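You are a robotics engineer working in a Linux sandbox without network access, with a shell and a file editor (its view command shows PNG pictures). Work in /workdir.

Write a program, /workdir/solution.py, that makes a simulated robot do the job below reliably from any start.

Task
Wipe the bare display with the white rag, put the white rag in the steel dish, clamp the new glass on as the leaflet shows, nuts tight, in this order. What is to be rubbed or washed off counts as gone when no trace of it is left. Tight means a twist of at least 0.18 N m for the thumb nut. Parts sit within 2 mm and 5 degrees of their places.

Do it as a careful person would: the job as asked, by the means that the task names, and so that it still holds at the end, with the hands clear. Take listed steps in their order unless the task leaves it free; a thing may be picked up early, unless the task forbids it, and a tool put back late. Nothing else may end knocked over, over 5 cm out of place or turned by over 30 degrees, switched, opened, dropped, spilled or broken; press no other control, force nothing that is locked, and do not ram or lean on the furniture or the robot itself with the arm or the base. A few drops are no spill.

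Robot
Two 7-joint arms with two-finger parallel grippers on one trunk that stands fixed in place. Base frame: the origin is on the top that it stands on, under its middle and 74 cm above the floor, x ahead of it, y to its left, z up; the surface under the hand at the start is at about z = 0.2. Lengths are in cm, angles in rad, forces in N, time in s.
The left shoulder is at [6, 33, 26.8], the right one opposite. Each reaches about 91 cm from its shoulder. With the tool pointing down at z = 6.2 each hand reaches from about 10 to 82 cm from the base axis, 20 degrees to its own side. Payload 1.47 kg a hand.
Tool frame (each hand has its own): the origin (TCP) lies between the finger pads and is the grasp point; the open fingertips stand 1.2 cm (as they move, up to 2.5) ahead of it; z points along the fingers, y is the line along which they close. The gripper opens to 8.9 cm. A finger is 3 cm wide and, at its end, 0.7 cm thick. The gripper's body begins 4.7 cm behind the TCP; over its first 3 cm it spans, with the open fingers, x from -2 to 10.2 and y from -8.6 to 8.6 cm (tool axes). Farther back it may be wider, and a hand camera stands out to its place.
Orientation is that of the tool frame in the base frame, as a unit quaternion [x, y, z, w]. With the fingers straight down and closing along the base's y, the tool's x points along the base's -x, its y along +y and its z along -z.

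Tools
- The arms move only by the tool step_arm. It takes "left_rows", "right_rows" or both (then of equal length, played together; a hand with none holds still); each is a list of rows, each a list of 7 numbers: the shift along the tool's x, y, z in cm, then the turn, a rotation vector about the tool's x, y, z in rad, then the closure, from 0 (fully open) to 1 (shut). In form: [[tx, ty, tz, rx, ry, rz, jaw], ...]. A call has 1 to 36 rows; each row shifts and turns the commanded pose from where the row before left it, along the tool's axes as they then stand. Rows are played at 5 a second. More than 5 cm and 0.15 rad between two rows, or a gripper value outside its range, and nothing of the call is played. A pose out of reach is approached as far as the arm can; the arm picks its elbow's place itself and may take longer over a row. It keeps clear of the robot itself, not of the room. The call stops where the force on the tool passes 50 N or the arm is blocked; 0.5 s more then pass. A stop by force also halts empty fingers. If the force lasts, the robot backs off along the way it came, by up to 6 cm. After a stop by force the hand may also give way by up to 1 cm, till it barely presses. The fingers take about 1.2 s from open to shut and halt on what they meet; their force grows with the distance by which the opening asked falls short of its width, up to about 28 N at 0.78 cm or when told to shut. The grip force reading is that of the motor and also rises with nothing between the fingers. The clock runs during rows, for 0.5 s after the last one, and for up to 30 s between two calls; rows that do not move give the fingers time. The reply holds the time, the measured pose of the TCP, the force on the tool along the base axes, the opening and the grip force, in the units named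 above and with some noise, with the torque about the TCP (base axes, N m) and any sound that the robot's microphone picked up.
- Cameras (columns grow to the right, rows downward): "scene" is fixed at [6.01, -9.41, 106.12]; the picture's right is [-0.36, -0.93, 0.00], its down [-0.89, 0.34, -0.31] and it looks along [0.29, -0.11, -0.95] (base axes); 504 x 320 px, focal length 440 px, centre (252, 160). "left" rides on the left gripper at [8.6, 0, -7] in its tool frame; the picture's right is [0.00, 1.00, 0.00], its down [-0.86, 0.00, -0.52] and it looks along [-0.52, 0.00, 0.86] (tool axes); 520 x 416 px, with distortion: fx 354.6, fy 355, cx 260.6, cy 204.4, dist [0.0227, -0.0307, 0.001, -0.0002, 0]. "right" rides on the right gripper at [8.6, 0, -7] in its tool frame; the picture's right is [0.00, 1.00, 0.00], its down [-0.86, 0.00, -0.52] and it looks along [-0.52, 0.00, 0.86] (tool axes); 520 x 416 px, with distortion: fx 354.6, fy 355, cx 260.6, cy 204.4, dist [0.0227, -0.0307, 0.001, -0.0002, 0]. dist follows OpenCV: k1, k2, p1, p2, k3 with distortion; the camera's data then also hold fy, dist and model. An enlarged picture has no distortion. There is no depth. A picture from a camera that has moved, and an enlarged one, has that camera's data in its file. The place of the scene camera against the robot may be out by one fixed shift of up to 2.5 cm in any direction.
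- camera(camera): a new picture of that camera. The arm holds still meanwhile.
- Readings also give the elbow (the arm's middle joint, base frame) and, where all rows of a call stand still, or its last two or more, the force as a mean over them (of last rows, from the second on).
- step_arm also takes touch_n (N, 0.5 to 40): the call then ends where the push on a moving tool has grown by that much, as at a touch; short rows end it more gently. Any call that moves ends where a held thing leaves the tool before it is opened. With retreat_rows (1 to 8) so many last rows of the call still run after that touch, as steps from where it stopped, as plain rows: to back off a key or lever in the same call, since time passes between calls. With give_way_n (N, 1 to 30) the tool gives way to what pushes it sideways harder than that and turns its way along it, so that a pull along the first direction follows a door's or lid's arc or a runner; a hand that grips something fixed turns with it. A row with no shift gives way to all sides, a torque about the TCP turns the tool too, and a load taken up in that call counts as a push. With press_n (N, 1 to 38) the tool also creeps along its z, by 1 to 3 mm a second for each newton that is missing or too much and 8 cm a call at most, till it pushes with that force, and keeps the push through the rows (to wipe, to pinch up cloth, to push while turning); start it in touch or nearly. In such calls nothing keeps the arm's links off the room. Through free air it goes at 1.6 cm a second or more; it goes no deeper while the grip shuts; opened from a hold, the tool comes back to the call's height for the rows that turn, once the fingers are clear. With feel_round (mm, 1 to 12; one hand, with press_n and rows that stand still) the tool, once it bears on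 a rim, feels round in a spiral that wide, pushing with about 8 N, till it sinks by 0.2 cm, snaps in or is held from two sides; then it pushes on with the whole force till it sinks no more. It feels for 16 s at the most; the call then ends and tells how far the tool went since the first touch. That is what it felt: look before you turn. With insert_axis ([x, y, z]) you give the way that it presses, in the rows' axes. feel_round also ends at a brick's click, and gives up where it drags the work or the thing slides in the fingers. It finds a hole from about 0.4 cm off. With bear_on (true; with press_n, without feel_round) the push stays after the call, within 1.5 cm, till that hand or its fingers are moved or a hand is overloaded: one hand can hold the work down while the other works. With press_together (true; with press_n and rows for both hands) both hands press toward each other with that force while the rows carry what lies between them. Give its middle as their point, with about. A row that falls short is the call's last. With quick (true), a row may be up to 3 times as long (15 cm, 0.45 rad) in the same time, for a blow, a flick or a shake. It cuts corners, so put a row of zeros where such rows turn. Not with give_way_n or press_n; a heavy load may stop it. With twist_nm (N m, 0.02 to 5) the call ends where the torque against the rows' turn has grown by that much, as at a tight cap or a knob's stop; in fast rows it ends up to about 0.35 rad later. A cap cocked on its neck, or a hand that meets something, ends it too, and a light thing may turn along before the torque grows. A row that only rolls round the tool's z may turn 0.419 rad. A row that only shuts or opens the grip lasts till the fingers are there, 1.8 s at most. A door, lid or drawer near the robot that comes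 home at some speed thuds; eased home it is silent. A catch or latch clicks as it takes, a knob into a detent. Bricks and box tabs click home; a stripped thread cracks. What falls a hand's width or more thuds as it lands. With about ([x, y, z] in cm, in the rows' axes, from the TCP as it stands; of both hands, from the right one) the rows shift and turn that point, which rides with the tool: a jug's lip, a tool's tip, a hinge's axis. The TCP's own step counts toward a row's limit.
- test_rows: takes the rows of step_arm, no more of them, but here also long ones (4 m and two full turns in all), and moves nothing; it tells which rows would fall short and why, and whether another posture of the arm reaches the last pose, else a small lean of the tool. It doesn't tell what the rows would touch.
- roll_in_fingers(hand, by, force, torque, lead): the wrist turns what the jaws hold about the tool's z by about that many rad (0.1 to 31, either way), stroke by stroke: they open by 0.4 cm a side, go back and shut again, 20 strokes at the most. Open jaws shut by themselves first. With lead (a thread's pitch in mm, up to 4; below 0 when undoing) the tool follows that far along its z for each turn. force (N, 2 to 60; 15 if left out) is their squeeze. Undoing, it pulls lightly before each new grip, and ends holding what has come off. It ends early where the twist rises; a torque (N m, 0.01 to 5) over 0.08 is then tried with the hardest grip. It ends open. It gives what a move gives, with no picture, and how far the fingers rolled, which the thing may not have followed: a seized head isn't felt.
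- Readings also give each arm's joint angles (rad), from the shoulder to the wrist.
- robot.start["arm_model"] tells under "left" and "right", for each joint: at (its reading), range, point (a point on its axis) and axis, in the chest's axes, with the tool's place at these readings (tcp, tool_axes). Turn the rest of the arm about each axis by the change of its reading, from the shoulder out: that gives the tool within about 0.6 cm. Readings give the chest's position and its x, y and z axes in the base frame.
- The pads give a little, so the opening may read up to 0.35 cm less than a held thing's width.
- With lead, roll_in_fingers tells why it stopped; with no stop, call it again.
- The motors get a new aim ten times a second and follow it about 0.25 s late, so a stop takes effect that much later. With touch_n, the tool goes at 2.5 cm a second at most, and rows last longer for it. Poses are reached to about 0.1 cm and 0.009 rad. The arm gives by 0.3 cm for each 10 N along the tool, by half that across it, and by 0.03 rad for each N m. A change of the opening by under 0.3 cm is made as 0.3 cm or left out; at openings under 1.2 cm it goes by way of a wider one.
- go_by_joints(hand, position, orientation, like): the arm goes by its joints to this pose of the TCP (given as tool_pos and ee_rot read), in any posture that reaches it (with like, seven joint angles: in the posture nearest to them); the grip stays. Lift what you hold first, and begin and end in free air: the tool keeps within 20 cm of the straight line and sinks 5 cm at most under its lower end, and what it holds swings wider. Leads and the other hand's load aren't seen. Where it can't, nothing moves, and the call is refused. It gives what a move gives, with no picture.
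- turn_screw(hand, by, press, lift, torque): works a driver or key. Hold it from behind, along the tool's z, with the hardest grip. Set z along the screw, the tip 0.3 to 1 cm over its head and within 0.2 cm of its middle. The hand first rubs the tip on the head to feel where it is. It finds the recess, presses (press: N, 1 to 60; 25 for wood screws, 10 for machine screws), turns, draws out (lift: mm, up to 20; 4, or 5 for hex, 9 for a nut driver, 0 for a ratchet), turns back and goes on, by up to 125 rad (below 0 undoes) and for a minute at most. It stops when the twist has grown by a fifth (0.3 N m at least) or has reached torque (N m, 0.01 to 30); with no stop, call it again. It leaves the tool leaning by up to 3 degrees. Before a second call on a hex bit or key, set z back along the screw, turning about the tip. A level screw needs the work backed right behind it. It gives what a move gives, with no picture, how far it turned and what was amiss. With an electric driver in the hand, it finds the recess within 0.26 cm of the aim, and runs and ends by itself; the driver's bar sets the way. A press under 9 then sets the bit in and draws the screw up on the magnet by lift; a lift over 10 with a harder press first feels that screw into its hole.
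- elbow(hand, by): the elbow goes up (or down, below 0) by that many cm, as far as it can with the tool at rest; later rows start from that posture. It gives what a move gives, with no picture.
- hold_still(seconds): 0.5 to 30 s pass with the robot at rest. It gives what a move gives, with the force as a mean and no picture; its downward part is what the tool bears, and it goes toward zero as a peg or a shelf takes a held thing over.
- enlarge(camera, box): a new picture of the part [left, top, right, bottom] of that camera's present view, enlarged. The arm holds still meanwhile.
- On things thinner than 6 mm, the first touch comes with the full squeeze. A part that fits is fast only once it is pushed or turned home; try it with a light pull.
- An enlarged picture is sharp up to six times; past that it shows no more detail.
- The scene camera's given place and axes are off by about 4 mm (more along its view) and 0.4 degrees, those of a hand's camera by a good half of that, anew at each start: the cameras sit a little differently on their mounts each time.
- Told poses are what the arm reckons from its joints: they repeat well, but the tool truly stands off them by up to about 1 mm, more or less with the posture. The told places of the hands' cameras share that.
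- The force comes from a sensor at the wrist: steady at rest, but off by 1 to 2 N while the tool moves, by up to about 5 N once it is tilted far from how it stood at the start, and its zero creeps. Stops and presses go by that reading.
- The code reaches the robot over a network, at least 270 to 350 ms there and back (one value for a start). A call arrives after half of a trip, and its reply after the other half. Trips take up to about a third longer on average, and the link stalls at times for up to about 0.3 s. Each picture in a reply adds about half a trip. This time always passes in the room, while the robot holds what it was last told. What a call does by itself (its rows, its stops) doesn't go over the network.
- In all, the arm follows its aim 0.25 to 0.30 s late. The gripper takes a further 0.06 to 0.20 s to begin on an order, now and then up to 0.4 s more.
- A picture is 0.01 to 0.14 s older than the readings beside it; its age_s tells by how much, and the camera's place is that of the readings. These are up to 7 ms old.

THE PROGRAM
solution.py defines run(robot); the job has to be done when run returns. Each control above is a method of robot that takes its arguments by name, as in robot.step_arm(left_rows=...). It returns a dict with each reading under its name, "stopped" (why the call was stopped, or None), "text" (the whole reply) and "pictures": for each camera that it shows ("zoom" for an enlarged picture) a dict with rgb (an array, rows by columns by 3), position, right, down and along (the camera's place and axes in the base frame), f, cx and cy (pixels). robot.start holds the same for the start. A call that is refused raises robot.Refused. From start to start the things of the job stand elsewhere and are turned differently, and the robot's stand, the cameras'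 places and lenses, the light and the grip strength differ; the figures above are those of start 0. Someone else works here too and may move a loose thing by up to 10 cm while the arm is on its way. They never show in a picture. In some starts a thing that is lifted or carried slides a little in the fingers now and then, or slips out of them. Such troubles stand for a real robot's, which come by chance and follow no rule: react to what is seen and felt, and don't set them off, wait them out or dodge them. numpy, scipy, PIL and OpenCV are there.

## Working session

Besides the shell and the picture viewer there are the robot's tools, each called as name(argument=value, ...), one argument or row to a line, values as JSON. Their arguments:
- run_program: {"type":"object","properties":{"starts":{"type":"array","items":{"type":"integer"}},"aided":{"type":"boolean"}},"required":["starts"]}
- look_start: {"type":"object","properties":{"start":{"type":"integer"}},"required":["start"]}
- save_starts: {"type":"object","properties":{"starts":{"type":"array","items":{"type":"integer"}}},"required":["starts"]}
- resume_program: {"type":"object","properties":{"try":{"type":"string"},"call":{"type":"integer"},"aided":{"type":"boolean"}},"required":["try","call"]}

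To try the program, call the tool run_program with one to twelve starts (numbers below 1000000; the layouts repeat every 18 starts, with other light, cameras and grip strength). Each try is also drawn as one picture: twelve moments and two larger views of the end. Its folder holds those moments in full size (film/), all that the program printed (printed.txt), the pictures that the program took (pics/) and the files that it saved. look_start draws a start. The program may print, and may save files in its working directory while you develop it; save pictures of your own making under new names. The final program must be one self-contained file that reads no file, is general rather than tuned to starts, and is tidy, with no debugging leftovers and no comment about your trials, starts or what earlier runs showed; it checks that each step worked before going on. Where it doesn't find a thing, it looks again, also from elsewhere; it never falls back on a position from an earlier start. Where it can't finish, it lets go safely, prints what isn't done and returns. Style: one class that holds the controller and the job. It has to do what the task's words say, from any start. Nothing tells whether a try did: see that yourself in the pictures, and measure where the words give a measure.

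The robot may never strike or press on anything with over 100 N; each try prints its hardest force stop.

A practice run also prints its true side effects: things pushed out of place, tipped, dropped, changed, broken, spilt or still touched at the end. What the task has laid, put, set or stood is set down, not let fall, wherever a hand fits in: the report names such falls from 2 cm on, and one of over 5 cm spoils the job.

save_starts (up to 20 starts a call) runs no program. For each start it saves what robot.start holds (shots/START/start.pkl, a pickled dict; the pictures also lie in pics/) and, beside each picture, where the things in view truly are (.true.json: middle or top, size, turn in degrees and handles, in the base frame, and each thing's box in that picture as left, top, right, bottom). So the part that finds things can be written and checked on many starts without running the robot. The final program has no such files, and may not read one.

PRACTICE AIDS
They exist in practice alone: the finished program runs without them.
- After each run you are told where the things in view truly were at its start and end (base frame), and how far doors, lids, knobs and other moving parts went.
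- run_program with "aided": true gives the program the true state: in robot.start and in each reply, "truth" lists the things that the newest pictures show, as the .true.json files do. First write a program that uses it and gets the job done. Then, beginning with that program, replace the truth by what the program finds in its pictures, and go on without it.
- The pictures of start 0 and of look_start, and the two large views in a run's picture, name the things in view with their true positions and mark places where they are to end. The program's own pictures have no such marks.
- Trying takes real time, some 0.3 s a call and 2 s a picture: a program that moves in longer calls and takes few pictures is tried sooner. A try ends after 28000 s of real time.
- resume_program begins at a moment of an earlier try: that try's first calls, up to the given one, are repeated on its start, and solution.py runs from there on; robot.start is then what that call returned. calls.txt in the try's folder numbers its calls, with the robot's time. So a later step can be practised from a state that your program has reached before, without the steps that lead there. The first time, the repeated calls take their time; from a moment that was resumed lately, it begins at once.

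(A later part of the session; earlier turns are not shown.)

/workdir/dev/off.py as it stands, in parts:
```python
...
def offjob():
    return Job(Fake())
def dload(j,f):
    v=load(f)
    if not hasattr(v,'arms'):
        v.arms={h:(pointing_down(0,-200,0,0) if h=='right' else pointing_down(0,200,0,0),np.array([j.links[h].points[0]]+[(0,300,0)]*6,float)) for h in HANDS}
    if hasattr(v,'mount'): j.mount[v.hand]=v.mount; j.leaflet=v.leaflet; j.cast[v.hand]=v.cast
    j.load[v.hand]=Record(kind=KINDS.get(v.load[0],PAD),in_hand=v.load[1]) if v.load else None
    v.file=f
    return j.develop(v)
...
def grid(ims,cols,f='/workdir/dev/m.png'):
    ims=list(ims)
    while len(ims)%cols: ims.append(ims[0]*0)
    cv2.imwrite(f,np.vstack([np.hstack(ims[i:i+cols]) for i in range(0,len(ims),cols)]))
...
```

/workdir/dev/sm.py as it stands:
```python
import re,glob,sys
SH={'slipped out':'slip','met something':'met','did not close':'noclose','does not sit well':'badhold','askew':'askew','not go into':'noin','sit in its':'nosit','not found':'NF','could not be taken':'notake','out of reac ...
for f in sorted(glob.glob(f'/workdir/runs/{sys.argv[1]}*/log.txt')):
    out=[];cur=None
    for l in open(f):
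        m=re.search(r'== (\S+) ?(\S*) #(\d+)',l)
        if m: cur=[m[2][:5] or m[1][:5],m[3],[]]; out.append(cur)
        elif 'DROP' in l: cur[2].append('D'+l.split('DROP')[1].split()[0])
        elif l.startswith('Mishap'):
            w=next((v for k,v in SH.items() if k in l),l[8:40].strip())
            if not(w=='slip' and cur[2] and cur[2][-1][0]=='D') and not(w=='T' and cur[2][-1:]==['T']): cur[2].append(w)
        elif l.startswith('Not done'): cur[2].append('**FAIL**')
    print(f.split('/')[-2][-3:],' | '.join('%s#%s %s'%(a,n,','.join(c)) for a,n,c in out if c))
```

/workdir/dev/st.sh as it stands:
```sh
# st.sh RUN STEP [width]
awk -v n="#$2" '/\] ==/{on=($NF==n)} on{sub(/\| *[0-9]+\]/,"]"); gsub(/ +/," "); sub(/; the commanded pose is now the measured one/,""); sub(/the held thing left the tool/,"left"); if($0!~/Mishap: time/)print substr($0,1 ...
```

run_program(
  starts=[444,445,446,447,448,449,450,451,452,453,454,455],
  aided=true,
)

```text
start 444: the program ran to its end; ended at 1042 s after 375 calls; force stops 0; side effects: none; picture: runs/036_start444/film.png
truly, at the start (base frame, cm): white rag middle [38.9, -21.3, 1.5], its own corners [[40.6, -18.7, 2.2], [41.4, -19.4, 1.6], [41.2, -19.4, 1.0], [39.9, -19.1, 0.5]], 31% lying open; bare display middle [24.4, 1.8, 1.5], turned 17.0 degrees; dish top [41.5, -9.8, 0.6], turned -90.0 degrees; end guide middle [47.1, -45.8, 0.8], turned 50.0 degrees; cover glass middle [21.3, 12.3, 1.4], turned 17.0 degrees; silicone pad middle [35.6, -36.0, 0.6], turned -113.0 degrees; pressure plate middle [24.7, -41.1, 0.6], turned -86.0 degrees; nylon washer middle [45.4, -21.3, 0.5], turned 80.0 degrees; nylon washer middle [39.3, -26.1, 0.5], turned -143.0 degrees; thumb nut middle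 [19.3, -18.8, 0.8], turned 79.0 degrees; thumb nut middle [45.1, 1.0, 0.9], turned -46.0 degrees; leaflet middle [63.0, -8.0, 13.5], turned -80.0 degrees; steel dish middle [41.5, -9.8, 1.3], turned -90.0 degrees; glass rest middle [22.7, 7.5, 0.8], turned -73.0 degrees; stock carton middle [65.1, 36.4, 7.5], turned 3.0 degrees
truly, at the end (base frame, cm): white rag middle [41.5, -11.2, 1.2], its own corners [[43.8, -7.1, 1.0], [43.4, -7.4, 1.6], [44.1, -14.6, 1.6], [44.3, -14.7, 0.9]], 55% lying open; bare display middle [28.1, -15.0, 2.0], turned -90.0 degrees; dish top [41.5, -9.8, 0.6], turned -90.0 degrees; end guide middle [28.0, -21.6, 2.0], turned -90.0 degrees; cover glass middle [28.0, -15.1, 2.2], turned 90.0 degrees; silicone pad middle [28.0, -15.1, 2.6], turned -90.0 degrees; pressure plate middle [27.9, -14.9, 3.3], turned -90.0 degrees; thumb nut middle [28.0, -24.6, 5.0], turned -73.0 degrees; thumb nut middle [28.0, -5.4, 4.9], turned 156.0 degrees; stock carton middle [65.1, 36.4, 7.5], turned 3.0 degrees; stock carton middle [65.3, 36.7, 4.5], turned 0.0 degrees; stock carton middle [65.5, 37.0, 1.5], turned -2.0 degrees
The job is done.

start 445: the program ran to its end; ended at 1074 s after 355 calls; force stops 0; side effects: none; picture: runs/036_start445/film.png
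truly, at the start (base frame, cm): white rag middle [33.9, -26.4, 1.5], its own corners [[35.5, -23.7, 2.2], [36.4, -24.4, 1.6], [36.2, -24.4, 1.0], [34.9, -24.1, 0.5]], 31% lying open; bare display middle [17.8, 0.0, 1.5], turned 12.0 degrees; dish top [36.5, -14.8, 0.6], turned -90.0 degrees; end guide middle [36.7, -34.2, 0.8], turned 88.0 degrees; cover glass middle [15.5, 10.7, 1.4], turned 12.0 degrees; silicone pad middle [37.4, -56.5, 0.6], turned 94.0 degrees; pressure plate middle [17.2, -48.2, 0.6], turned -100.0 degrees; nylon washer middle [26.2, -54.5, 0.5], turned -86.0 degrees; nylon washer middle [31.4, -45.3, 0.5], turned -173.0 degrees; thumb nut middle [34.7, 22.3, 0.9], turned -3.0 degrees; thumb nut middle [14.7, -17.3, 0.9], turned -105.0 degrees; steel dish middle [36.5, -14.8, 1.3], turned -90.0 degrees; leaflet middle [55.9, -32.8, 13.5], turned -92.0 degrees; glass rest middle [16.5, 5.8, 0.8], turned -78.0 degrees
truly, at the end (base frame, cm): white rag middle [35.8, -15.2, 1.5], its own corners [[38.8, -18.8, 1.2], [38.3, -18.4, 1.8], [31.5, -16.0, 3.0], [32.0, -16.5, 2.3]], 55% lying open; dish top [36.5, -14.8, 0.6], turned -90.0 degrees; end guide middle [23.0, -26.6, 2.0], turned -90.0 degrees; cover glass middle [23.0, -20.0, 2.2], turned 90.0 degrees; silicone pad middle [23.1, -20.0, 2.6], turned 90.0 degrees; pressure plate middle [23.0, -20.0, 3.4], turned -90.0 degrees; nylon washer middle [23.0, -10.4, 4.0], turned -158.0 degrees; thumb nut middle [23.0, -10.4, 4.9], turned 13.0 degrees; thumb nut middle [23.0, -29.6, 5.0], turned 25.0 degrees; stock carton middle [60.1, 31.4, 7.5], turned 3.0 degrees; stock carton middle [60.3, 31.7, 4.5], turned 0.0 degrees; stock carton middle [60.5, 32.0, 1.5], turned -2.0 degrees
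The job is done.

start 446: the program ran to its end; ended at 1340 s after 456 calls; force stops 0; side effects: none; picture: runs/036_start446/film.png
truly, at the start (base frame, cm): white rag middle [33.9, -21.3, 1.5], its own corners [[35.6, -18.7, 2.2], [36.4, -19.4, 1.6], [36.2, -19.4, 1.0], [34.9, -19.1, 0.5]], 31% lying open; bare display middle [28.3, 7.0, 1.5], turned 31.0 degrees; dish top [36.1, -10.9, 0.6], turned -18.0 degrees; end guide middle [39.8, -43.7, 0.8], turned -175.0 degrees; cover glass middle [22.6, 16.4, 1.4], turned 31.0 degrees; silicone pad middle [27.3, -40.3, 0.6], turned -94.0 degrees; pressure plate middle [18.0, -47.7, 0.6], turned -87.0 degrees; nylon washer middle [17.0, -2.6, 0.5], turned -121.0 degrees; nylon washer middle [38.3, -53.1, 0.5], turned -129.0 degrees; thumb nut middle [14.8, -15.5, 0.9], turned -29.0 degrees; thumb nut middle [44.6, 6.3, 0.9], turned -127.0 degrees; leaflet middle [59.5, -13.7, 13.5], turned -93.0 degrees; steel dish middle [36.1, -10.9, 1.3], turned -18.0 degrees; glass rest middle [25.2, 12.1, 0.8], turned -59.0 degrees; stock carton middle [60.1, 36.4, 7.5], turned 3.0 degrees
truly, at the end (base frame, cm): white rag middle [35.6, -10.4, 1.5], its own corners [[31.1, -11.4, 1.3], [31.7, -11.3, 1.8], [36.8, -6.1, 2.8], [36.2, -6.2, 2.3]], 55% lying open; bare display middle [23.0, -15.0, 2.0], turned -90.0 degrees; dish top [36.1, -10.9, 0.6], turned -18.0 degrees; end guide middle [23.0, -21.5, 2.0], turned -90.0 degrees; cover glass middle [23.0, -15.0, 2.2], turned 90.0 degrees; silicone pad middle [23.0, -15.0, 2.6], turned -90.0 degrees; pressure plate middle [22.9, -14.9, 3.4], turned -90.0 degrees; thumb nut middle [23.0, -24.6, 5.0], turned 145.0 degrees; thumb nut middle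 [23.0, -5.4, 4.9], turned 46.0 degrees; stock carton middle [60.1, 36.4, 7.5], turned 3.0 degrees; stock carton middle [60.3, 36.7, 4.5], turned 0.0 degrees; stock carton middle [60.5, 37.0, 1.5], turned -2.0 degrees; glass rest middle [24.7, 11.9, 0.8], turned -60.0 degrees
The job is done.

start 447: the program ran to its end; ended at 1029 s after 357 calls; force stops 0; side effects: none; picture: runs/036_start447/film.png
truly, at the start (base frame, cm): white rag middle [38.9, -26.4, 1.5], its own corners [[40.5, -23.7, 2.2], [41.4, -24.4, 1.6], [41.2, -24.4, 1.0], [39.9, -24.1, 0.5]], 31% lying open; bare display middle [26.7, -0.6, 1.5], turned -13.0 degrees; dish top [41.5, -14.8, 0.6], turned -90.0 degrees; end guide middle [46.0, -61.6, 0.8], turned -14.0 degrees; cover glass middle [29.3, 10.1, 1.4], turned -13.0 degrees; silicone pad middle [41.4, -42.4, 0.6], turned 31.0 degrees; pressure plate middle [23.0, -48.8, 0.6], turned -118.0 degrees; nylon washer middle [40.6, -31.7, 0.5], turned 1.0 degrees; nylon washer middle [27.6, -63.5, 0.4], turned 55.0 degrees; thumb nut middle [47.6, -2.9, 0.9], turned 118.0 degrees; thumb nut middle [53.4, 0.3, 0.9], turned 134.0 degrees; steel dish middle [41.5, -14.8, 1.3], turned -90.0 degrees; leaflet middle [62.5, -25.6, 13.5], turned -94.0 degrees; glass rest middle [28.1, 5.2, 0.8], turned -103.0 degrees; stock carton middle [65.1, 31.4, 7.5], turned 3.0 degrees; stock carton middle [65.3, 31.7, 4.5], turned 0.0 degrees
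truly, at the end (base frame, cm): white rag middle [40.9, -15.5, 2.0], its own corners [[37.1, -13.7, 1.6], [38.3, -12.9, 0.9], [40.1, -14.0, 0.9], [41.0, -19.6, 0.9]], 42% lying open; dish top [41.5, -14.8, 0.6], turned -90.0 degrees; end guide middle [28.0, -26.6, 2.0], turned -90.0 degrees; silicone pad middle [27.9, -20.0, 2.6], turned 90.0 degrees; pressure plate middle [27.9, -20.0, 3.3], turned -90.0 degrees; nylon washer middle [27.9, -10.4, 4.0], turned -14.0 degrees; thumb nut middle [28.0, -29.6, 5.0], turned -145.0 degrees; thumb nut middle [28.0, -10.4, 4.9], turned -1.0 degrees; stock carton middle [65.1, 31.4, 7.5], turned 3.0 degrees; stock carton middle [65.3, 31.7, 4.5], turned 0.0 degrees
The job is done.

start 448: the program ran to its end; ended at 1117 s after 381 calls; force stops 0; side effects: none; picture: runs/036_start448/film.png
truly, at the start (base frame, cm): white rag middle [38.9, -21.4, 1.5], its own corners [[40.6, -18.7, 2.2], [41.4, -19.4, 1.6], [41.2, -19.4, 1.0], [39.9, -19.1, 0.5]], 31% lying open; bare display middle [19.6, 3.1, 1.4], turned 3.0 degrees; dish top [41.5, -9.8, 0.6], turned -90.0 degrees; end guide middle [29.0, -53.7, 0.8], turned 104.0 degrees; cover glass middle [19.1, 14.1, 1.3], turned 3.0 degrees; silicone pad middle [29.5, -42.3, 0.6], turned -101.0 degrees; pressure plate middle [20.0, -42.8, 0.6], turned -85.0 degrees; nylon washer middle [32.0, 6.1, 0.5], turned 7.0 degrees; nylon washer middle [38.4, -31.4, 0.5], turned 49.0 degrees; thumb nut middle [50.7, 5.0, 0.9], turned -113.0 degrees; thumb nut middle [35.0, 13.0, 0.9], turned -165.0 degrees; steel dish middle [41.5, -9.8, 1.3], turned -90.0 degrees; glass rest middle [19.4, 9.1, 0.7], turned -87.0 degrees; leaflet middle [62.7, -26.5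, 13.5], turned -104.0 degrees
truly, at the end (base frame, cm): white rag middle [40.8, -9.6, 1.5], its own corners [[37.1, -7.6, 1.3], [37.1, -7.9, 0.9], [41.1, -14.3, 1.3], [39.8, -13.2, 1.8]], 55% lying open; dish top [41.5, -9.8, 0.6], turned -90.0 degrees; end guide middle [28.0, -21.6, 2.0], turned -90.0 degrees; cover glass middle [28.0, -15.0, 2.2], turned 90.0 degrees; silicone pad middle [28.1, -14.9, 2.6], turned -90.0 degrees; pressure plate middle [28.0, -14.9, 3.3], turned -90.0 degrees; nylon washer middle [28.0, -5.3, 4.0], turned -54.0 degrees; thumb nut middle [28.0, -24.6, 5.0], turned -166.0 degrees; thumb nut middle [28.0, -5.4, 4.9], turned 32.0 degrees; stock carton middle [65.1, 36.4, 7.5], turned 3.0 degrees
The job is done.

start 449: the program ran to its end; ended at 1165 s after 398 calls; force stops 0; side effects: none; picture: runs/036_start449/film.png
truly, at the start (base frame, cm): white rag middle [38.9, -31.3, 1.5], its own corners [[40.6, -28.7, 2.2], [41.4, -29.4, 1.6], [41.2, -29.4, 1.0], [39.9, -29.1, 0.5]], 31% lying open; bare display middle [19.5, -3.3, 1.5], turned -31.0 degrees; dish top [41.5, -19.8, 0.6], turned -90.0 degrees; end guide middle [41.9, -43.8, 0.8], turned -18.0 degrees; cover glass middle [25.1, 6.1, 1.4], turned -31.0 degrees; silicone pad middle [33.0, -43.2, 0.6], turned -86.0 degrees; pressure plate middle [19.4, -61.4, 0.6], turned 166.0 degrees; nylon washer middle [50.3, -60.1, 0.5], turned 61.0 degrees; nylon washer middle [40.3, -59.9, 0.5], turned 155.0 degrees; thumb nut middle [30.2, 15.9, 0.9], turned 10.0 degrees; thumb nut middle [31.8, -12.1, 0.9], turned 9.0 degrees; steel dish middle [41.5, -19.8, 1.3], turned -90.0 degrees; glass rest middle [22.6, 1.8, 0.8], turned -121.0 degrees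; leaflet middle [58.9, -28.2, 13.5], turned -87.0 degrees
truly, at the end (base frame, cm): white rag middle [41.2, -19.2, 1.3], its own corners [[43.2, -15.0, 1.0], [43.4, -15.4, 2.2], [43.9, -22.9, 2.0], [43.8, -22.5, 1.2]], 54% lying open; dish top [41.5, -19.8, 0.6], turned -90.0 degrees; silicone pad middle [28.2, -25.1, 2.6], turned -90.0 degrees; pressure plate middle [27.9, -25.1, 3.3], turned 90.0 degrees; thumb nut middle [28.0, -15.4, 4.9], turned 155.0 degrees; thumb nut middle [28.0, -34.6, 5.0], turned 169.0 degrees
The job is done.

start 450: the program ran to its end; ended at 1482 s after 504 calls; force stops 0; side effects: none; picture: runs/036_start450/film.png
truly, at the start (base frame, cm): white rag middle [38.9, -31.3, 1.5], its own corners [[40.6, -28.7, 2.2], [41.4, -29.4, 1.6], [41.2, -29.4, 1.0], [39.9, -29.1, 0.5]], 31% lying open; bare display middle [25.2, -6.4, 1.5], turned -3.0 degrees; dish top [41.5, -19.8, 0.6], turned -90.0 degrees; end guide middle [29.3, -68.9, 0.7], turned 98.0 degrees; cover glass middle [25.8, 4.6, 1.4], turned -3.0 degrees; silicone pad middle [39.5, -45.8, 0.6], turned 40.0 degrees; pressure plate middle [19.2, -51.3, 0.6], turned 13.0 degrees; nylon washer middle [39.6, -36.8, 0.5], turned -12.0 degrees; nylon washer middle [34.6, -54.9, 0.5], turned 113.0 degrees; thumb nut middle [47.2, -4.2, 0.9], turned 62.0 degrees; thumb nut middle [42.7, 9.1, 0.9], turned -75.0 degrees; glass rest middle [25.6, -0.4, 0.8], turned -93.0 degrees; steel dish middle [41.5, -19.8, 1.3], turned -90.0 degrees
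truly, at the end (base frame, cm): white rag middle [40.4, -20.6, 1.9], its own corners [[45.9, -20.4, 0.9], [42.9, -21.0, 1.1], [37.2, -17.7, 2.5], [39.4, -16.8, 0.9]], 57% lying open; dish top [41.5, -19.8, 0.6], turned -90.0 degrees; silicone pad middle [28.0, -25.0, 2.6], turned 90.0 degrees; pressure plate middle [28.0, -25.0, 3.4], turned 90.0 degrees; thumb nut middle [28.0, -34.6, 5.0], turned 63.0 degrees
Not done
The job is done.

start 451: the program ran to its end; ended at 1072 s after 301 calls; force stops 0; side effects: none; picture: runs/036_start451/film.png
truly, at the start (base frame, cm): white rag middle [38.9, -26.4, 1.5], its own corners [[40.5, -23.7, 2.2], [41.4, -24.4, 1.6], [41.2, -24.4, 1.0], [39.9, -24.1, 0.5]], 31% lying open; bare display middle [27.8, 4.2, 1.5], turned -7.0 degrees; dish top [41.5, -14.8, 0.6], turned -90.0 degrees; end guide middle [29.4, -52.3, 0.8], turned -50.0 degrees; cover glass middle [29.2, 15.1, 1.4], turned -7.0 degrees; silicone pad middle [44.2, -38.4, 0.6], turned -108.0 degrees; pressure plate middle [19.9, -42.8, 0.6], turned -97.0 degrees; nylon washer middle [52.5, -52.1, 0.5], turned 175.0 degrees; nylon washer middle [36.5, -57.0, 0.5], turned 56.0 degrees; thumb nut middle [40.3, 7.3, 0.9], turned -169.0 degrees; thumb nut middle [45.6, -4.8, 0.9], turned -149.0 degrees; steel dish middle [41.5, -14.8, 1.3], turned -90.0 degrees; glass rest middle [28.6, 10.1, 0.8], turned -97.0 degrees; leaflet middle [64.0, -27.3, 13.5], turned -98.0 degrees
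truly, at the end (base frame, cm): white rag middle [22.3, -12.2, 1.9], its own corners [[20.3, -16.3, 0.7], [20.2, -16.0, 1.5], [19.9, -8.4, 1.0], [20.2, -8.6, 0.5]], 54% lying open; dish top [41.5, -14.8, 0.6], turned -90.0 degrees; end guide middle [28.0, -26.6, 2.0], turned -90.0 degrees; silicone pad middle [28.0, -19.9, 2.6], turned -90.0 degrees; pressure plate middle [28.0, -19.9, 3.3], turned -90.0 degrees; thumb nut middle [28.0, -10.4, 4.9], turned 1.0 degrees; thumb nut middle [28.0, -29.6, 5.0], turned 9.0 degrees; glass rest middle [28.6, 10.1, 0.8], turned -97.0 degrees
Not done
Not done
The job is done.

start 452: the program ran to its end; ended at 1022 s after 344 calls; force stops 0; side effects: none; picture: runs/036_start452/film.png
truly, at the start (base frame, cm): white rag middle [38.9, -26.3, 1.5], its own corners [[40.6, -23.7, 2.2], [41.4, -24.4, 1.6], [41.2, -24.4, 1.0], [39.9, -24.1, 0.5]], 31% lying open; bare display middle [35.2, -1.9, 1.5], turned 10.0 degrees; dish top [43.8, -14.9, 0.6], turned 91.0 degrees; end guide middle [33.5, -56.5, 0.8], turned -88.0 degrees; cover glass middle [33.2, 8.9, 1.4], turned 10.0 degrees; silicone pad middle [37.1, -40.1, 0.6], turned -91.0 degrees; pressure plate middle [21.6, -49.5, 0.6], turned -107.0 degrees; nylon washer middle [35.1, -49.5, 0.5], turned 21.0 degrees; nylon washer middle [49.0, -32.1, 0.5], turned 99.0 degrees; thumb nut middle [46.5, -4.2, 0.9], turned 55.0 degrees; thumb nut middle [20.2, -12.3, 0.9], turned 162.0 degrees; glass rest middle [34.1, 4.0, 0.8], turned -80.0 degrees; steel dish middle [43.8, -14.9, 1.3], turned 91.0 degrees
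truly, at the end (base frame, cm): white rag middle [42.4, -14.3, 2.0], its own corners [[45.8, -12.9, 1.5], [45.6, -15.5, 0.9], [44.6, -16.0, 0.9], [43.3, -14.7, 0.8]], 38% lying open; bare display middle [28.0, -20.0, 2.0], turned -90.0 degrees; dish top [43.8, -14.9, 0.6], turned 91.0 degrees; pressure plate middle [28.0, -20.0, 3.4], turned -90.0 degrees; nylon washer middle [28.0, -10.4, 3.9], turned 54.0 degrees; thumb nut middle [28.0, -10.4, 4.9], turned 159.0 degrees
The job is done.

start 453: the program ran to its end; ended at 1591 s after 543 calls; force stops 0; side effects: none; picture: runs/036_start453/film.png
truly, at the start (base frame, cm): white rag middle [38.9, -26.4, 1.5], its own corners [[40.5, -23.7, 2.2], [41.4, -24.4, 1.6], [41.2, -24.4, 1.0], [39.9, -24.1, 0.5]], 31% lying open; bare display middle [30.9, 2.0, 1.5], turned 15.0 degrees; dish top [42.5, -16.5, 0.6], turned 175.0 degrees; end guide middle [31.0, -55.4, 0.8], turned -175.0 degrees; cover glass middle [28.0, 12.6, 1.4], turned 15.0 degrees; silicone pad middle [35.2, -41.2, 0.6], turned -68.0 degrees; pressure plate middle [21.7, -45.1, 0.6], turned -90.0 degrees; nylon washer middle [42.0, -7.1, 0.5], turned -74.0 degrees; nylon washer middle [47.0, -25.6, 0.5], turned -16.0 degrees; thumb nut middle [45.0, -35.9, 0.9], turned 165.0 degrees; thumb nut middle [46.1, 0.8, 0.9], turned -15.0 degrees; steel dish middle [42.5, -16.5, 1.3], turned 175.0 degrees; leaflet middle [63.2, -24.7, 13.5], turned -83.0 degrees; glass rest middle [29.3, 7.8, 0.8], turned -75.0 degrees
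truly, at the end (base frame, cm): white rag middle [42.7, -15.7, 2.4], its own corners [[43.6, -17.1, 1.7], [42.5, -10.2, 3.8], [46.5, -13.6, 0.9], [42.2, -21.8, 2.7]], 58% lying open; bare display middle [28.0, -20.1, 2.0], turned -90.0 degrees; dish top [42.5, -16.5, 0.6], turned 175.0 degrees; end guide middle [28.0, -26.6, 2.0], turned -90.0 degrees; cover glass middle [28.0, -20.0, 2.2], turned 90.0 degrees; silicone pad middle [28.0, -20.0, 2.6], turned -90.0 degrees; pressure plate middle [27.9, -20.0, 3.3], turned -90.0 degrees; nylon washer middle [27.9, -10.4, 4.0], turned -113.0 degrees; thumb nut middle [28.0, -29.6, 4.9], turned -145.0 degrees; thumb nut middle [28.0, -10.4, 4.9], turned 168.0 degrees; stock carton middle [65.1, 31.4, 7.5], turned 3.0 degrees; stock carton middle [65.3, 31.7, 4.5], turned 0.0 degrees; glass rest middle [30.6, 8.6, 0.8], turned -76.0 degrees
Not done
The job is done.

start 454: the program ran to its end; ended at 1050 s after 344 calls; force stops 0; side effects: none; picture: runs/036_start454/film.png
truly, at the start (base frame, cm): white rag middle [38.9, -31.3, 1.5], its own corners [[40.6, -28.7, 2.2], [41.4, -29.4, 1.6], [41.2, -29.4, 1.0], [39.9, -29.1, 0.5]], 31% lying open; bare display middle [20.9, -7.5, 1.5], turned -4.0 degrees; dish top [41.5, -19.8, 0.6], turned -90.0 degrees; end guide middle [42.7, -59.5, 0.8], turned -178.0 degrees; cover glass middle [21.8, 3.4, 1.4], turned -4.0 degrees; silicone pad middle [40.4, -43.2, 0.6], turned 169.0 degrees; pressure plate middle [20.1, -56.4, 0.6], turned 10.0 degrees; nylon washer middle [26.3, -67.6, 0.5], turned -171.0 degrees; nylon washer middle [45.2, -67.3, 0.5], turned 40.0 degrees; thumb nut middle [19.1, -19.7, 0.7], turned 140.0 degrees; thumb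 nut middle [41.8, 7.6, 0.9], turned 42.0 degrees; leaflet middle [62.8, -18.5, 13.5], turned -90.0 degrees; steel dish middle [41.5, -19.8, 1.3], turned -90.0 degrees; glass rest middle [21.4, -1.6, 0.8], turned -94.0 degrees; stock carton middle [65.1, 26.4, 7.5], turned 3.0 degrees; stock carton middle [65.3, 26.7, 4.5], turned 0.0 degrees
truly, at the end (base frame, cm): white rag middle [41.4, -19.3, 1.6], its own corners [[37.7, -15.6, 1.0], [40.0, -16.6, 1.5], [45.7, -19.3, 4.3], [45.2, -17.3, 1.3]], 56% lying open; bare display middle [28.0, -25.1, 2.0], turned -90.0 degrees; dish top [41.5, -19.8, 0.6], turned -90.0 degrees; end guide middle [28.0, -31.6, 2.0], turned -90.0 degrees; cover glass middle [28.0, -25.0, 2.2], turned -90.0 degrees; silicone pad middle [28.0, -25.0, 2.6], turned 89.0 degrees; pressure plate middle [27.9, -25.0, 3.3], turned 90.0 degrees; thumb nut middle [28.0, -34.6, 4.9], turned 125.0 degrees; thumb nut middle [28.0, -15.4, 4.9], turned -151.0 degrees
The job is done.

start 455: the program ran to its end; ended at 1040 s after 347 calls; force stops 0; side effects: none; picture: runs/036_start455/film.png
truly, at the start (base frame, cm): white rag middle [38.9, -26.4, 1.5], its own corners [[40.5, -23.7, 2.2], [41.4, -24.4, 1.6], [41.2, -24.4, 1.0], [39.9, -24.1, 0.5]], 31% lying open; bare display middle [23.1, -2.0, 1.5], turned -16.0 degrees; dish top [42.9, -11.6, 0.6], turned 78.0 degrees; end guide middle [48.0, -54.6, 0.8], turned 160.0 degrees; cover glass middle [26.1, 8.5, 1.4], turned -16.0 degrees; silicone pad middle [37.7, -39.7, 0.6], turned -85.0 degrees; pressure plate middle [19.5, -45.9, 0.6], turned -97.0 degrees; nylon washer middle [45.0, -25.0, 0.5], turned 22.0 degrees; thumb nut middle [26.2, 20.7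, 0.9], turned -111.0 degrees; thumb nut middle [39.9, 11.8, 0.9], turned -20.0 degrees; leaflet middle [63.4, -11.7, 13.5], turned -84.0 degrees; steel dish middle [42.9, -11.6, 1.3], turned 78.0 degrees; glass rest middle [24.7, 3.7, 0.8], turned -106.0 degrees; heat tape roll middle [68.5, -72.0, 1.0], turned -90.0 degrees; stock carton middle [65.1, 31.4, 7.5], turned 3.0 degrees
truly, at the end (base frame, cm): white rag middle [41.9, -11.5, 1.3], its own corners [[39.7, -15.7, 1.0], [40.4, -15.5, 1.9], [39.1, -8.1, 1.7], [39.1, -8.0, 1.1]], 55% lying open; dish top [42.9, -11.6, 0.6], turned 78.0 degrees; end guide middle [28.0, -26.6, 2.0], turned -90.0 degrees; silicone pad middle [28.0, -19.9, 2.6], turned -90.0 degrees; pressure plate middle [28.0, -20.0, 3.3], turned -90.0 degrees; nylon washer middle [28.0, -10.3, 4.0], turned 8.0 degrees; thumb nut middle [28.0, -10.4, 4.9], turned -89.0 degrees; thumb nut middle [28.0, -29.6, 5.0], turned 38.0 degrees; stock carton middle [65.1, 31.4, 7.5], turned 3.0 degrees; stock carton middle [65.3, 31.7, 4.5], turned 0.0 degrees
The job is done.
```

```bash
cd /workdir && python3 dev/sm.py 036 | cut -c1-220
```

```text
444 wipe_#3 D0,D10 | pad#8 met | nut#12 askew
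445 wipe_#3 D1,D11
446 wipe_#3 D4,D12,NF
447 wipe_#3 D0 | stow_#4 D12 | pad#8 slip | washe#10 askew,slip
448 wipe_#3 D4,too little of the rag stands out,D12
449 wipe_#3 D2,met,D13
450 wipe_#3 D4,D9,NF,T,**FAIL**
451 wipe_#3 D0,OOR,OOR,OOR,OOR,OOR,**FAIL** | stow_#4 OOR,met,OOR,OOR,OOR,OOR,**FAIL**
452 wipe_#3 D0,D9
453 wipe_#3 D0,D10,NF,T,**FAIL** | plate#9 slip,slip
454 wipe_#3 D0,D8
455 wipe_#3 D3,D10
```

```bash
cd /workdir && sh dev/st.sh 036_start450 3 150 | sed -n '/DROP 9/,$p' | head -30; echo; sh dev/st.sh 036_start451 3 150 | head -12;  sh dev/st.sh 036_start451 4 150 | head -14; echo; sh dev/st.sh 036_start453 3 150 | sed -n '/DROP 10/,$p' | head -20; echo;  sh dev/st.sh 036_start446 3 150 | sed -n '/DROP 12/,$p' | head -14; echo; sh dev/st.sh 036_start444 8 150
```

```text
[ 206.0] DROP 9 1.0 (23.22 -0.87 20.98 -3.1° t0.2)
[ 212.0] LOST in step_arm None [[28.08, 47.93, 22.0], [23.24, -0.91, 20.97]] [8.88, 0.0]
Mishap: the rag slipped out of the fingers.
[ 226.1] examine 23 rag True (21.64 -2.16 0.20 -3.0° t0.0) 0.97+0.28/1.00 TRUE [21.7, -2.1] None yNone tNone
[ 231.9] confirm 24 rag True (22.23 -1.68 0.20 -3.0° t0.0) 0.99+0.26/1.00 TRUE [21.7, -2.1] None yNone tNone
[ 231.9] take ('left', 'upright') (21.64 -2.16 4.11 -138.0° t0.0) open 5.6 merit -0.71 off -0.0 
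[ 239.0] lower to 4.11 touch 4.37 
[ 242.3] grip 0.68 15.6 (22.23 -1.69 4.59 -137.9° t0.0) [0.0, -0.3, 0.9]
[ 247.9] confirm 26 display True (25.30 -6.23 1.21 -3.3° t0.4) 1.00+0.84/0.58 TRUE [25.2, -6.4] [1.3, 1.6] y-3.0 t0
[ 247.9] smear 0.114 0.110
[ 258.0] lower to 4.22 touch 4.84 part 0.93
[ 277.3] confirm 28 display False (25.30 -6.23 1.21 -3.3° t0.4) 0.22+0.60/0.67 TRUE [25.2, -6.4] [1.3, 1.6] y-3.0 t0
[ 284.4] examine 30 display False (25.30 -6.23 1.21 -3.3° t0.4) TRUE [25.2, -6.4] [1.3, 1.6] y-3.0 t0
[ 307.2] examine 33 display False (25.30 -6.23 1.21 -3.3° t0.4) TRUE [25.2, -6.4] [1.3, 1.6] y-3.0 t0
[ 349.7] examine 37 display True (25.04 -6.64 1.55 -4.0° t2.6) 0.45+0.89/0.61 0.45+0.82/0.61 TRUE [25.2, -6.4] [1.3, 1.6] y-3.0 t0
[ 349.7] smear 0.004 0.003
[ 369.9] lower to 4.46 touch 4.87 part 0.96
[ 391.0] verify 39 False (25.31 -6.17 1.52 -2.6° t2.6) 0.51/0.61
[ 427.2] examine 43 display True (25.10 -6.45 1.32 -2.8° t0.0) 0.73+0.86/0.93 0.73+0.83/0.93 0.67+0.77/0.93 TRUE [25.2, -6.4] [1.3, 1.6] y-3.0 t0
[ 427.2] smear 0.014 0.010
[ 444.5] lower to 4.21 touch 4.81 part 0.90
[ 464.5] verify 45 False (25.30 -6.26 1.30 -3.1° t0.1) 0.50/0.66
[ 473.7] examine 47 display False (25.10 -6.45 1.32 -2.8° t0.0) TRUE [25.2, -6.4] [1.3, 1.6] y-3.0 t0
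[ 493.5] examine 50 display False (25.10 -6.45 1.32 -2.8° t0.0) TRUE [25.2, -6.4] [1.3, 1.6] y-3.0 t0
[ 536.8] examine 54 display False (25.10 -6.45 1.32 -2.8° t0.0) TRUE [25.2, -6.4] [1.3, 1.6] y-3.0 t0
Mishap: the display was not found.
[ 700.3] lower to 6.91 free 6.91 part 3.00
[ 705.7] lower to 2.06 touch 3.18 part -0.73
[ 709.2] aside (34.05 11.98 0.20 0.0° t0.0)
[ 714.7] confirm 72 rag True (36.20 12.89 0.20 0.0° t0.0) 0.94+0.27/1.00 TRUE [36.8, 12.9] None yNone tNone

[ 76.2] == wipe_display #3
[ 80.3] confirm 13 rag True (38.79 -25.85 0.20 180.0° t0.0) 0.99+0.29/1.00 TRUE [38.9, -26.4] None yNone tNone
[ 80.3] take ('left', 'upright') (39.20 -26.50 3.28 -75.0° t0.0) open 6.8 merit 4.19 off -0.0 
[ 91.2] grip 1.01 26.9 (38.81 -25.89 3.40 -75.0° t0.3) [0.0, -0.8, 2.1]
[ 94.8] DROP 0 0.5 (31.81 -13.54 15.30 -75.2° t0.2)
[ 100.8] LOST in step_arm None [[31.87, -13.6, 15.39], [14.0, -57.01, 11.03]] [0.0, 8.88]
Mishap: the rag slipped out of the fingers.
[ 114.2] examine 15 rag True (27.50 -14.53 0.20 -75.2° t0.0) 0.99+0.27/1.00 TRUE [27.8, -14.2] None yNone tNone
Mishap: the rag is out of reach.
[ 140.4] examine 17 rag True (27.88 -14.37 0.20 -75.2° t0.0) 0.99+0.28/1.00 TRUE [27.8, -14.2] None yNone tNone
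Mishap: the rag is out of reach.
[ 163.9] examine 19 rag True (27.67 -14.55 0.20 -75.2° t0.0) 0.99+0.29/1.00 TRUE [27.8, -14.2] None yNone tNone
[ 209.9] == stow_rag #4
[ 232.8] examine 25 rag True (27.84 -14.39 0.20 -75.2° t0.0) 0.99+0.28/1.00 TRUE [27.8, -14.2] None yNone tNone
Mishap: the rag is out of reach.
[ 256.4] examine 27 rag True (27.61 -14.41 0.20 -75.2° t0.0) 0.99+0.28/1.00 TRUE [27.8, -14.2] None yNone tNone
[ 262.3] confirm 28 rag True (27.68 -15.19 0.20 -75.2° t0.0) 1.00+0.26/1.00 TRUE [27.8, -14.2] None yNone tNone
[ 262.3] take ('right', 'folded') (27.60 -15.61 4.41 89.8° t0.0) open 4.9 merit -6.76 off -1.2 
[ 268.3] lower to 4.41 touch 5.42 
Mishap: the fingers met something at the rag.
[ 282.3] examine 30 rag True (27.76 -14.68 0.20 -75.2° t0.0) 0.99+0.29/1.00 TRUE [27.8, -14.3] None yNone tNone
Mishap: the rag is out of reach.
[ 307.2] examine 32 rag True (27.88 -14.47 0.20 -75.2° t0.0) 0.99+0.27/1.00 TRUE [27.8, -14.3] None yNone tNone
Mishap: the rag is out of reach.
[ 331.7] examine 34 rag True (27.79 -14.56 0.20 -75.2° t0.0) 0.99+0.29/1.00 TRUE [27.8, -14.3] None yNone tNone
Mishap: the rag is out of reach.

[ 199.9] DROP 10 0.8 (35.03 -0.04 21.03 -164.6° t0.1)
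[ 206.7] LOST in step_arm None [[35.05, -0.06, 21.01], [14.03, -56.99, 10.95]] [0.0, 8.87]
Mishap: the rag slipped out of the fingers.
[ 216.2] examine 25 rag True (34.31 -0.64 0.20 -164.4° t0.0) 0.98+0.28/1.00 TRUE [34.4, -0.7] None yNone tNone
[ 222.2] confirm 26 rag True (34.03 -0.95 0.20 -164.4° t0.0) 0.98+0.25/0.90 TRUE [34.4, -0.7] None yNone tNone
[ 222.2] take ('left', 'upright') (34.31 -0.64 4.11 60.6° t0.0) open 5.6 merit -0.71 off -0.0 
[ 231.3] grip 0.81 23.2 (34.15 -1.20 4.52 60.5° t0.2) [-0.3, -1.7, 6.2]
[ 236.9] confirm 28 display True (32.04 2.52 1.21 15.5° t0.5) 1.00+0.91/0.70 TRUE [32.0, 2.6] [1.3, 1.6] y15.0 t0
[ 236.9] smear 0.002 0.007
[ 243.8] lower to 4.22 touch 5.17 part 1.26
[ 264.1] confirm 30 display True (32.01 2.53 1.20 15.5° t0.6) 1.00+0.88/0.70 TRUE [32.0, 2.6] [1.3, 1.6] y15.0 t0
[ 264.1] smear 0.009 0.002
[ 274.9] lower to 4.22 touch 5.05 part 1.14
[ 295.0] confirm 32 display True (27.27 1.23 1.20 15.5° t0.4) 0.34+0.82/0.43 TRUE [32.0, 2.6] [1.3, 1.6] y15.0 t0
[ 300.9] confirm 34 display True (32.07 2.52 1.25 15.2° t0.5) 0.65+0.75/0.77 TRUE [32.0, 2.6] [1.3, 1.6] y15.0 t0
[ 306.6] confirm 36 display True (32.09 2.54 1.20 15.3° t0.4) 1.00+0.88/0.58 TRUE [32.0, 2.6] [1.3, 1.6] y15.0 t0
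[ 306.6] smear 0.007 0.002
[ 317.3] lower to 4.22 touch 5.13 part 1.22
[ 337.0] confirm 38 display False (32.09 2.54 1.20 15.3° t0.4) 0.22+0.56/0.69 TRUE [32.0, 2.6] [1.3, 1.6] y15.0 t0
[ 344.2] examine 40 display False (32.09 2.54 1.20 15.3° t0.4) 0.29+0.73/0.39 0.24+0.72/0.39 TRUE [32.0, 2.6] [1.3, 1.6] y15.0 t0

[ 215.5] DROP 12 0.0 (27.31 12.85 20.97 -148.9° t0.1)
[ 222.0] LOST in step_arm None [[27.31, 12.85, 21.05], [14.01, -57.0, 11.0]] [0.0, 8.88]
Mishap: the rag slipped out of the fingers.
[ 231.2] examine 27 rag True (27.78 12.08 0.20 -148.4° t0.0) 0.99+0.28/1.00 TRUE [27.4, 12.2] None yNone tNone
[ 238.2] confirm 28 rag True (27.18 12.84 0.20 -148.4° t0.0) 1.00+0.30/1.00 TRUE [27.4, 12.2] None yNone tNone
[ 238.2] take ('left', 'upright') (27.78 12.08 3.81 -58.4° t0.0) open 5.6 merit -0.54 off 0.0 
[ 247.2] grip 0.88 27.7 (27.21 12.77 3.86 -58.4° t0.2) [-0.2, -0.6, 2.9]
[ 253.6] confirm 30 display True (28.01 6.85 1.27 30.4° t0.2) 1.00+0.81/0.68 TRUE [28.0, 6.8] [1.3, 1.6] y31.0 t0
[ 253.6] smear 0.015 0.017
[ 260.7] lower to 4.23 touch 4.72 part 1.11
[ 279.8] confirm 32 display True (28.00 6.84 1.24 30.6° t0.3) 0.60+0.77/0.70 TRUE [28.0, 6.8] [1.3, 1.6] y31.0 t0
[ 279.8] smear 0.007 0.005
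[ 290.3] lower to 4.23 touch 4.62 part 1.01
[ 309.6] confirm 34 display True (28.00 6.88 1.23 30.4° t0.4) 0.56+0.76/0.65 TRUE [28.0, 6.8] [1.3, 1.6] y31.0 t0

[ 436.0] == place_on_jig pad #8
[ 442.6] confirm 48 pad True (35.61 -35.92 0.24 67.5° t0.2) 0.98+1.00/1.00 TRUE [35.6, -36.0] [0.2, 0.9] y-113.0 t0
[ 442.6] take ('right', 'folded') (35.59 -36.10 2.52 67.4° t0.0) open 6.9 merit 3.87 off -0.0 
[ 449.8] lower to 2.52 touch 2.83 
Mishap: the fingers met something at the pad.
[ 470.8] examine 52 pad True (34.17 -42.70 0.22 65.7° t0.0) 1.00+1.00/1.00 0.95+1.00/1.00 0.95+1.00/1.00 TRUE [34.1, -42.8] [0.2, 0.9] y-114.0 t0
[ 476.4] verify 53 True (34.21 -42.68 0.22 65.7° t0.4) 1.00/1.00
[ 476.4] take ('right', 'folded') (33.64 -43.89 2.52 -114.3° t0.0) open 6.9 merit 2.74 off 1.3 
[ 485.6] grip 5.36 15.0 (33.67 -43.89 2.54 -114.4° t0.1) [-0.2, 0.0, 0.6]
[ 487.2] hold 54 (0.04 -0.03 -0.02 0.2° t0.1) 1.00/0.82 at (34.24 -42.64 7.42 65.8° t0.1) TRUE [34.2, -42.8] [7.5, 8.2] y-114.0 t0
[ 492.7] hold 55 (0.00 -0.02 0.02 0.0° t0.1) 0.99/0.82 at (28.04 -14.87 3.11 90.0° t0.1) TRUE [28.0, -15.0] [3.1, 3.9] y-90.0 t0
[ 496.4] lower to 4.10 touch 4.57 part 2.25
[ 499.3] sits 56 True (-0.08 -0.04 -0.03 -0.1° t0.1) 1.00/1.00 TRUE [28.0, -15.1] [2.3, 3.0] y-90.0 t0
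```

```bash
cd /workdir/dev && cat > m14.py <<'EOF'
from off import *
j=offjob(); ims=[]
for run,n in ((450,27),(450,28),(450,29),(453,37),(453,38),(453,32),(446,32),(447,16)):
    f=glob.glob(f'/workdir/runs/036_start{run}/v{n:03d}_*')[0]; v=dload(j,f)
    im=np.clip(v.rgb*1.2,0,255)[...,::-1].astype(np.uint8).copy()
    cv2.drawContours(im,cv2.findContours((v.free<.5).astype(np.uint8),cv2.RETR_LIST,cv2.CHAIN_APPROX_NONE)[0],-1,(0,0,255),1)
    cv2.drawContours(im,cv2.findContours((v.colours['cloth']>.5).astype(np.uint8),cv2.RETR_LIST,cv2.CHAIN_APPROX_NONE)[0],-1,(0,255,0),1)
    cv2.putText(im,f'{run}/{n}',(3,20),0,0.7,(0,255,255),2); ims.append(cv2.resize(im,None,fx=.7,fy=.7,interpolation=cv2.INTER_AREA))
grid(ims,4)
EOF
python3 m14.py
```

```text
(no output)
```

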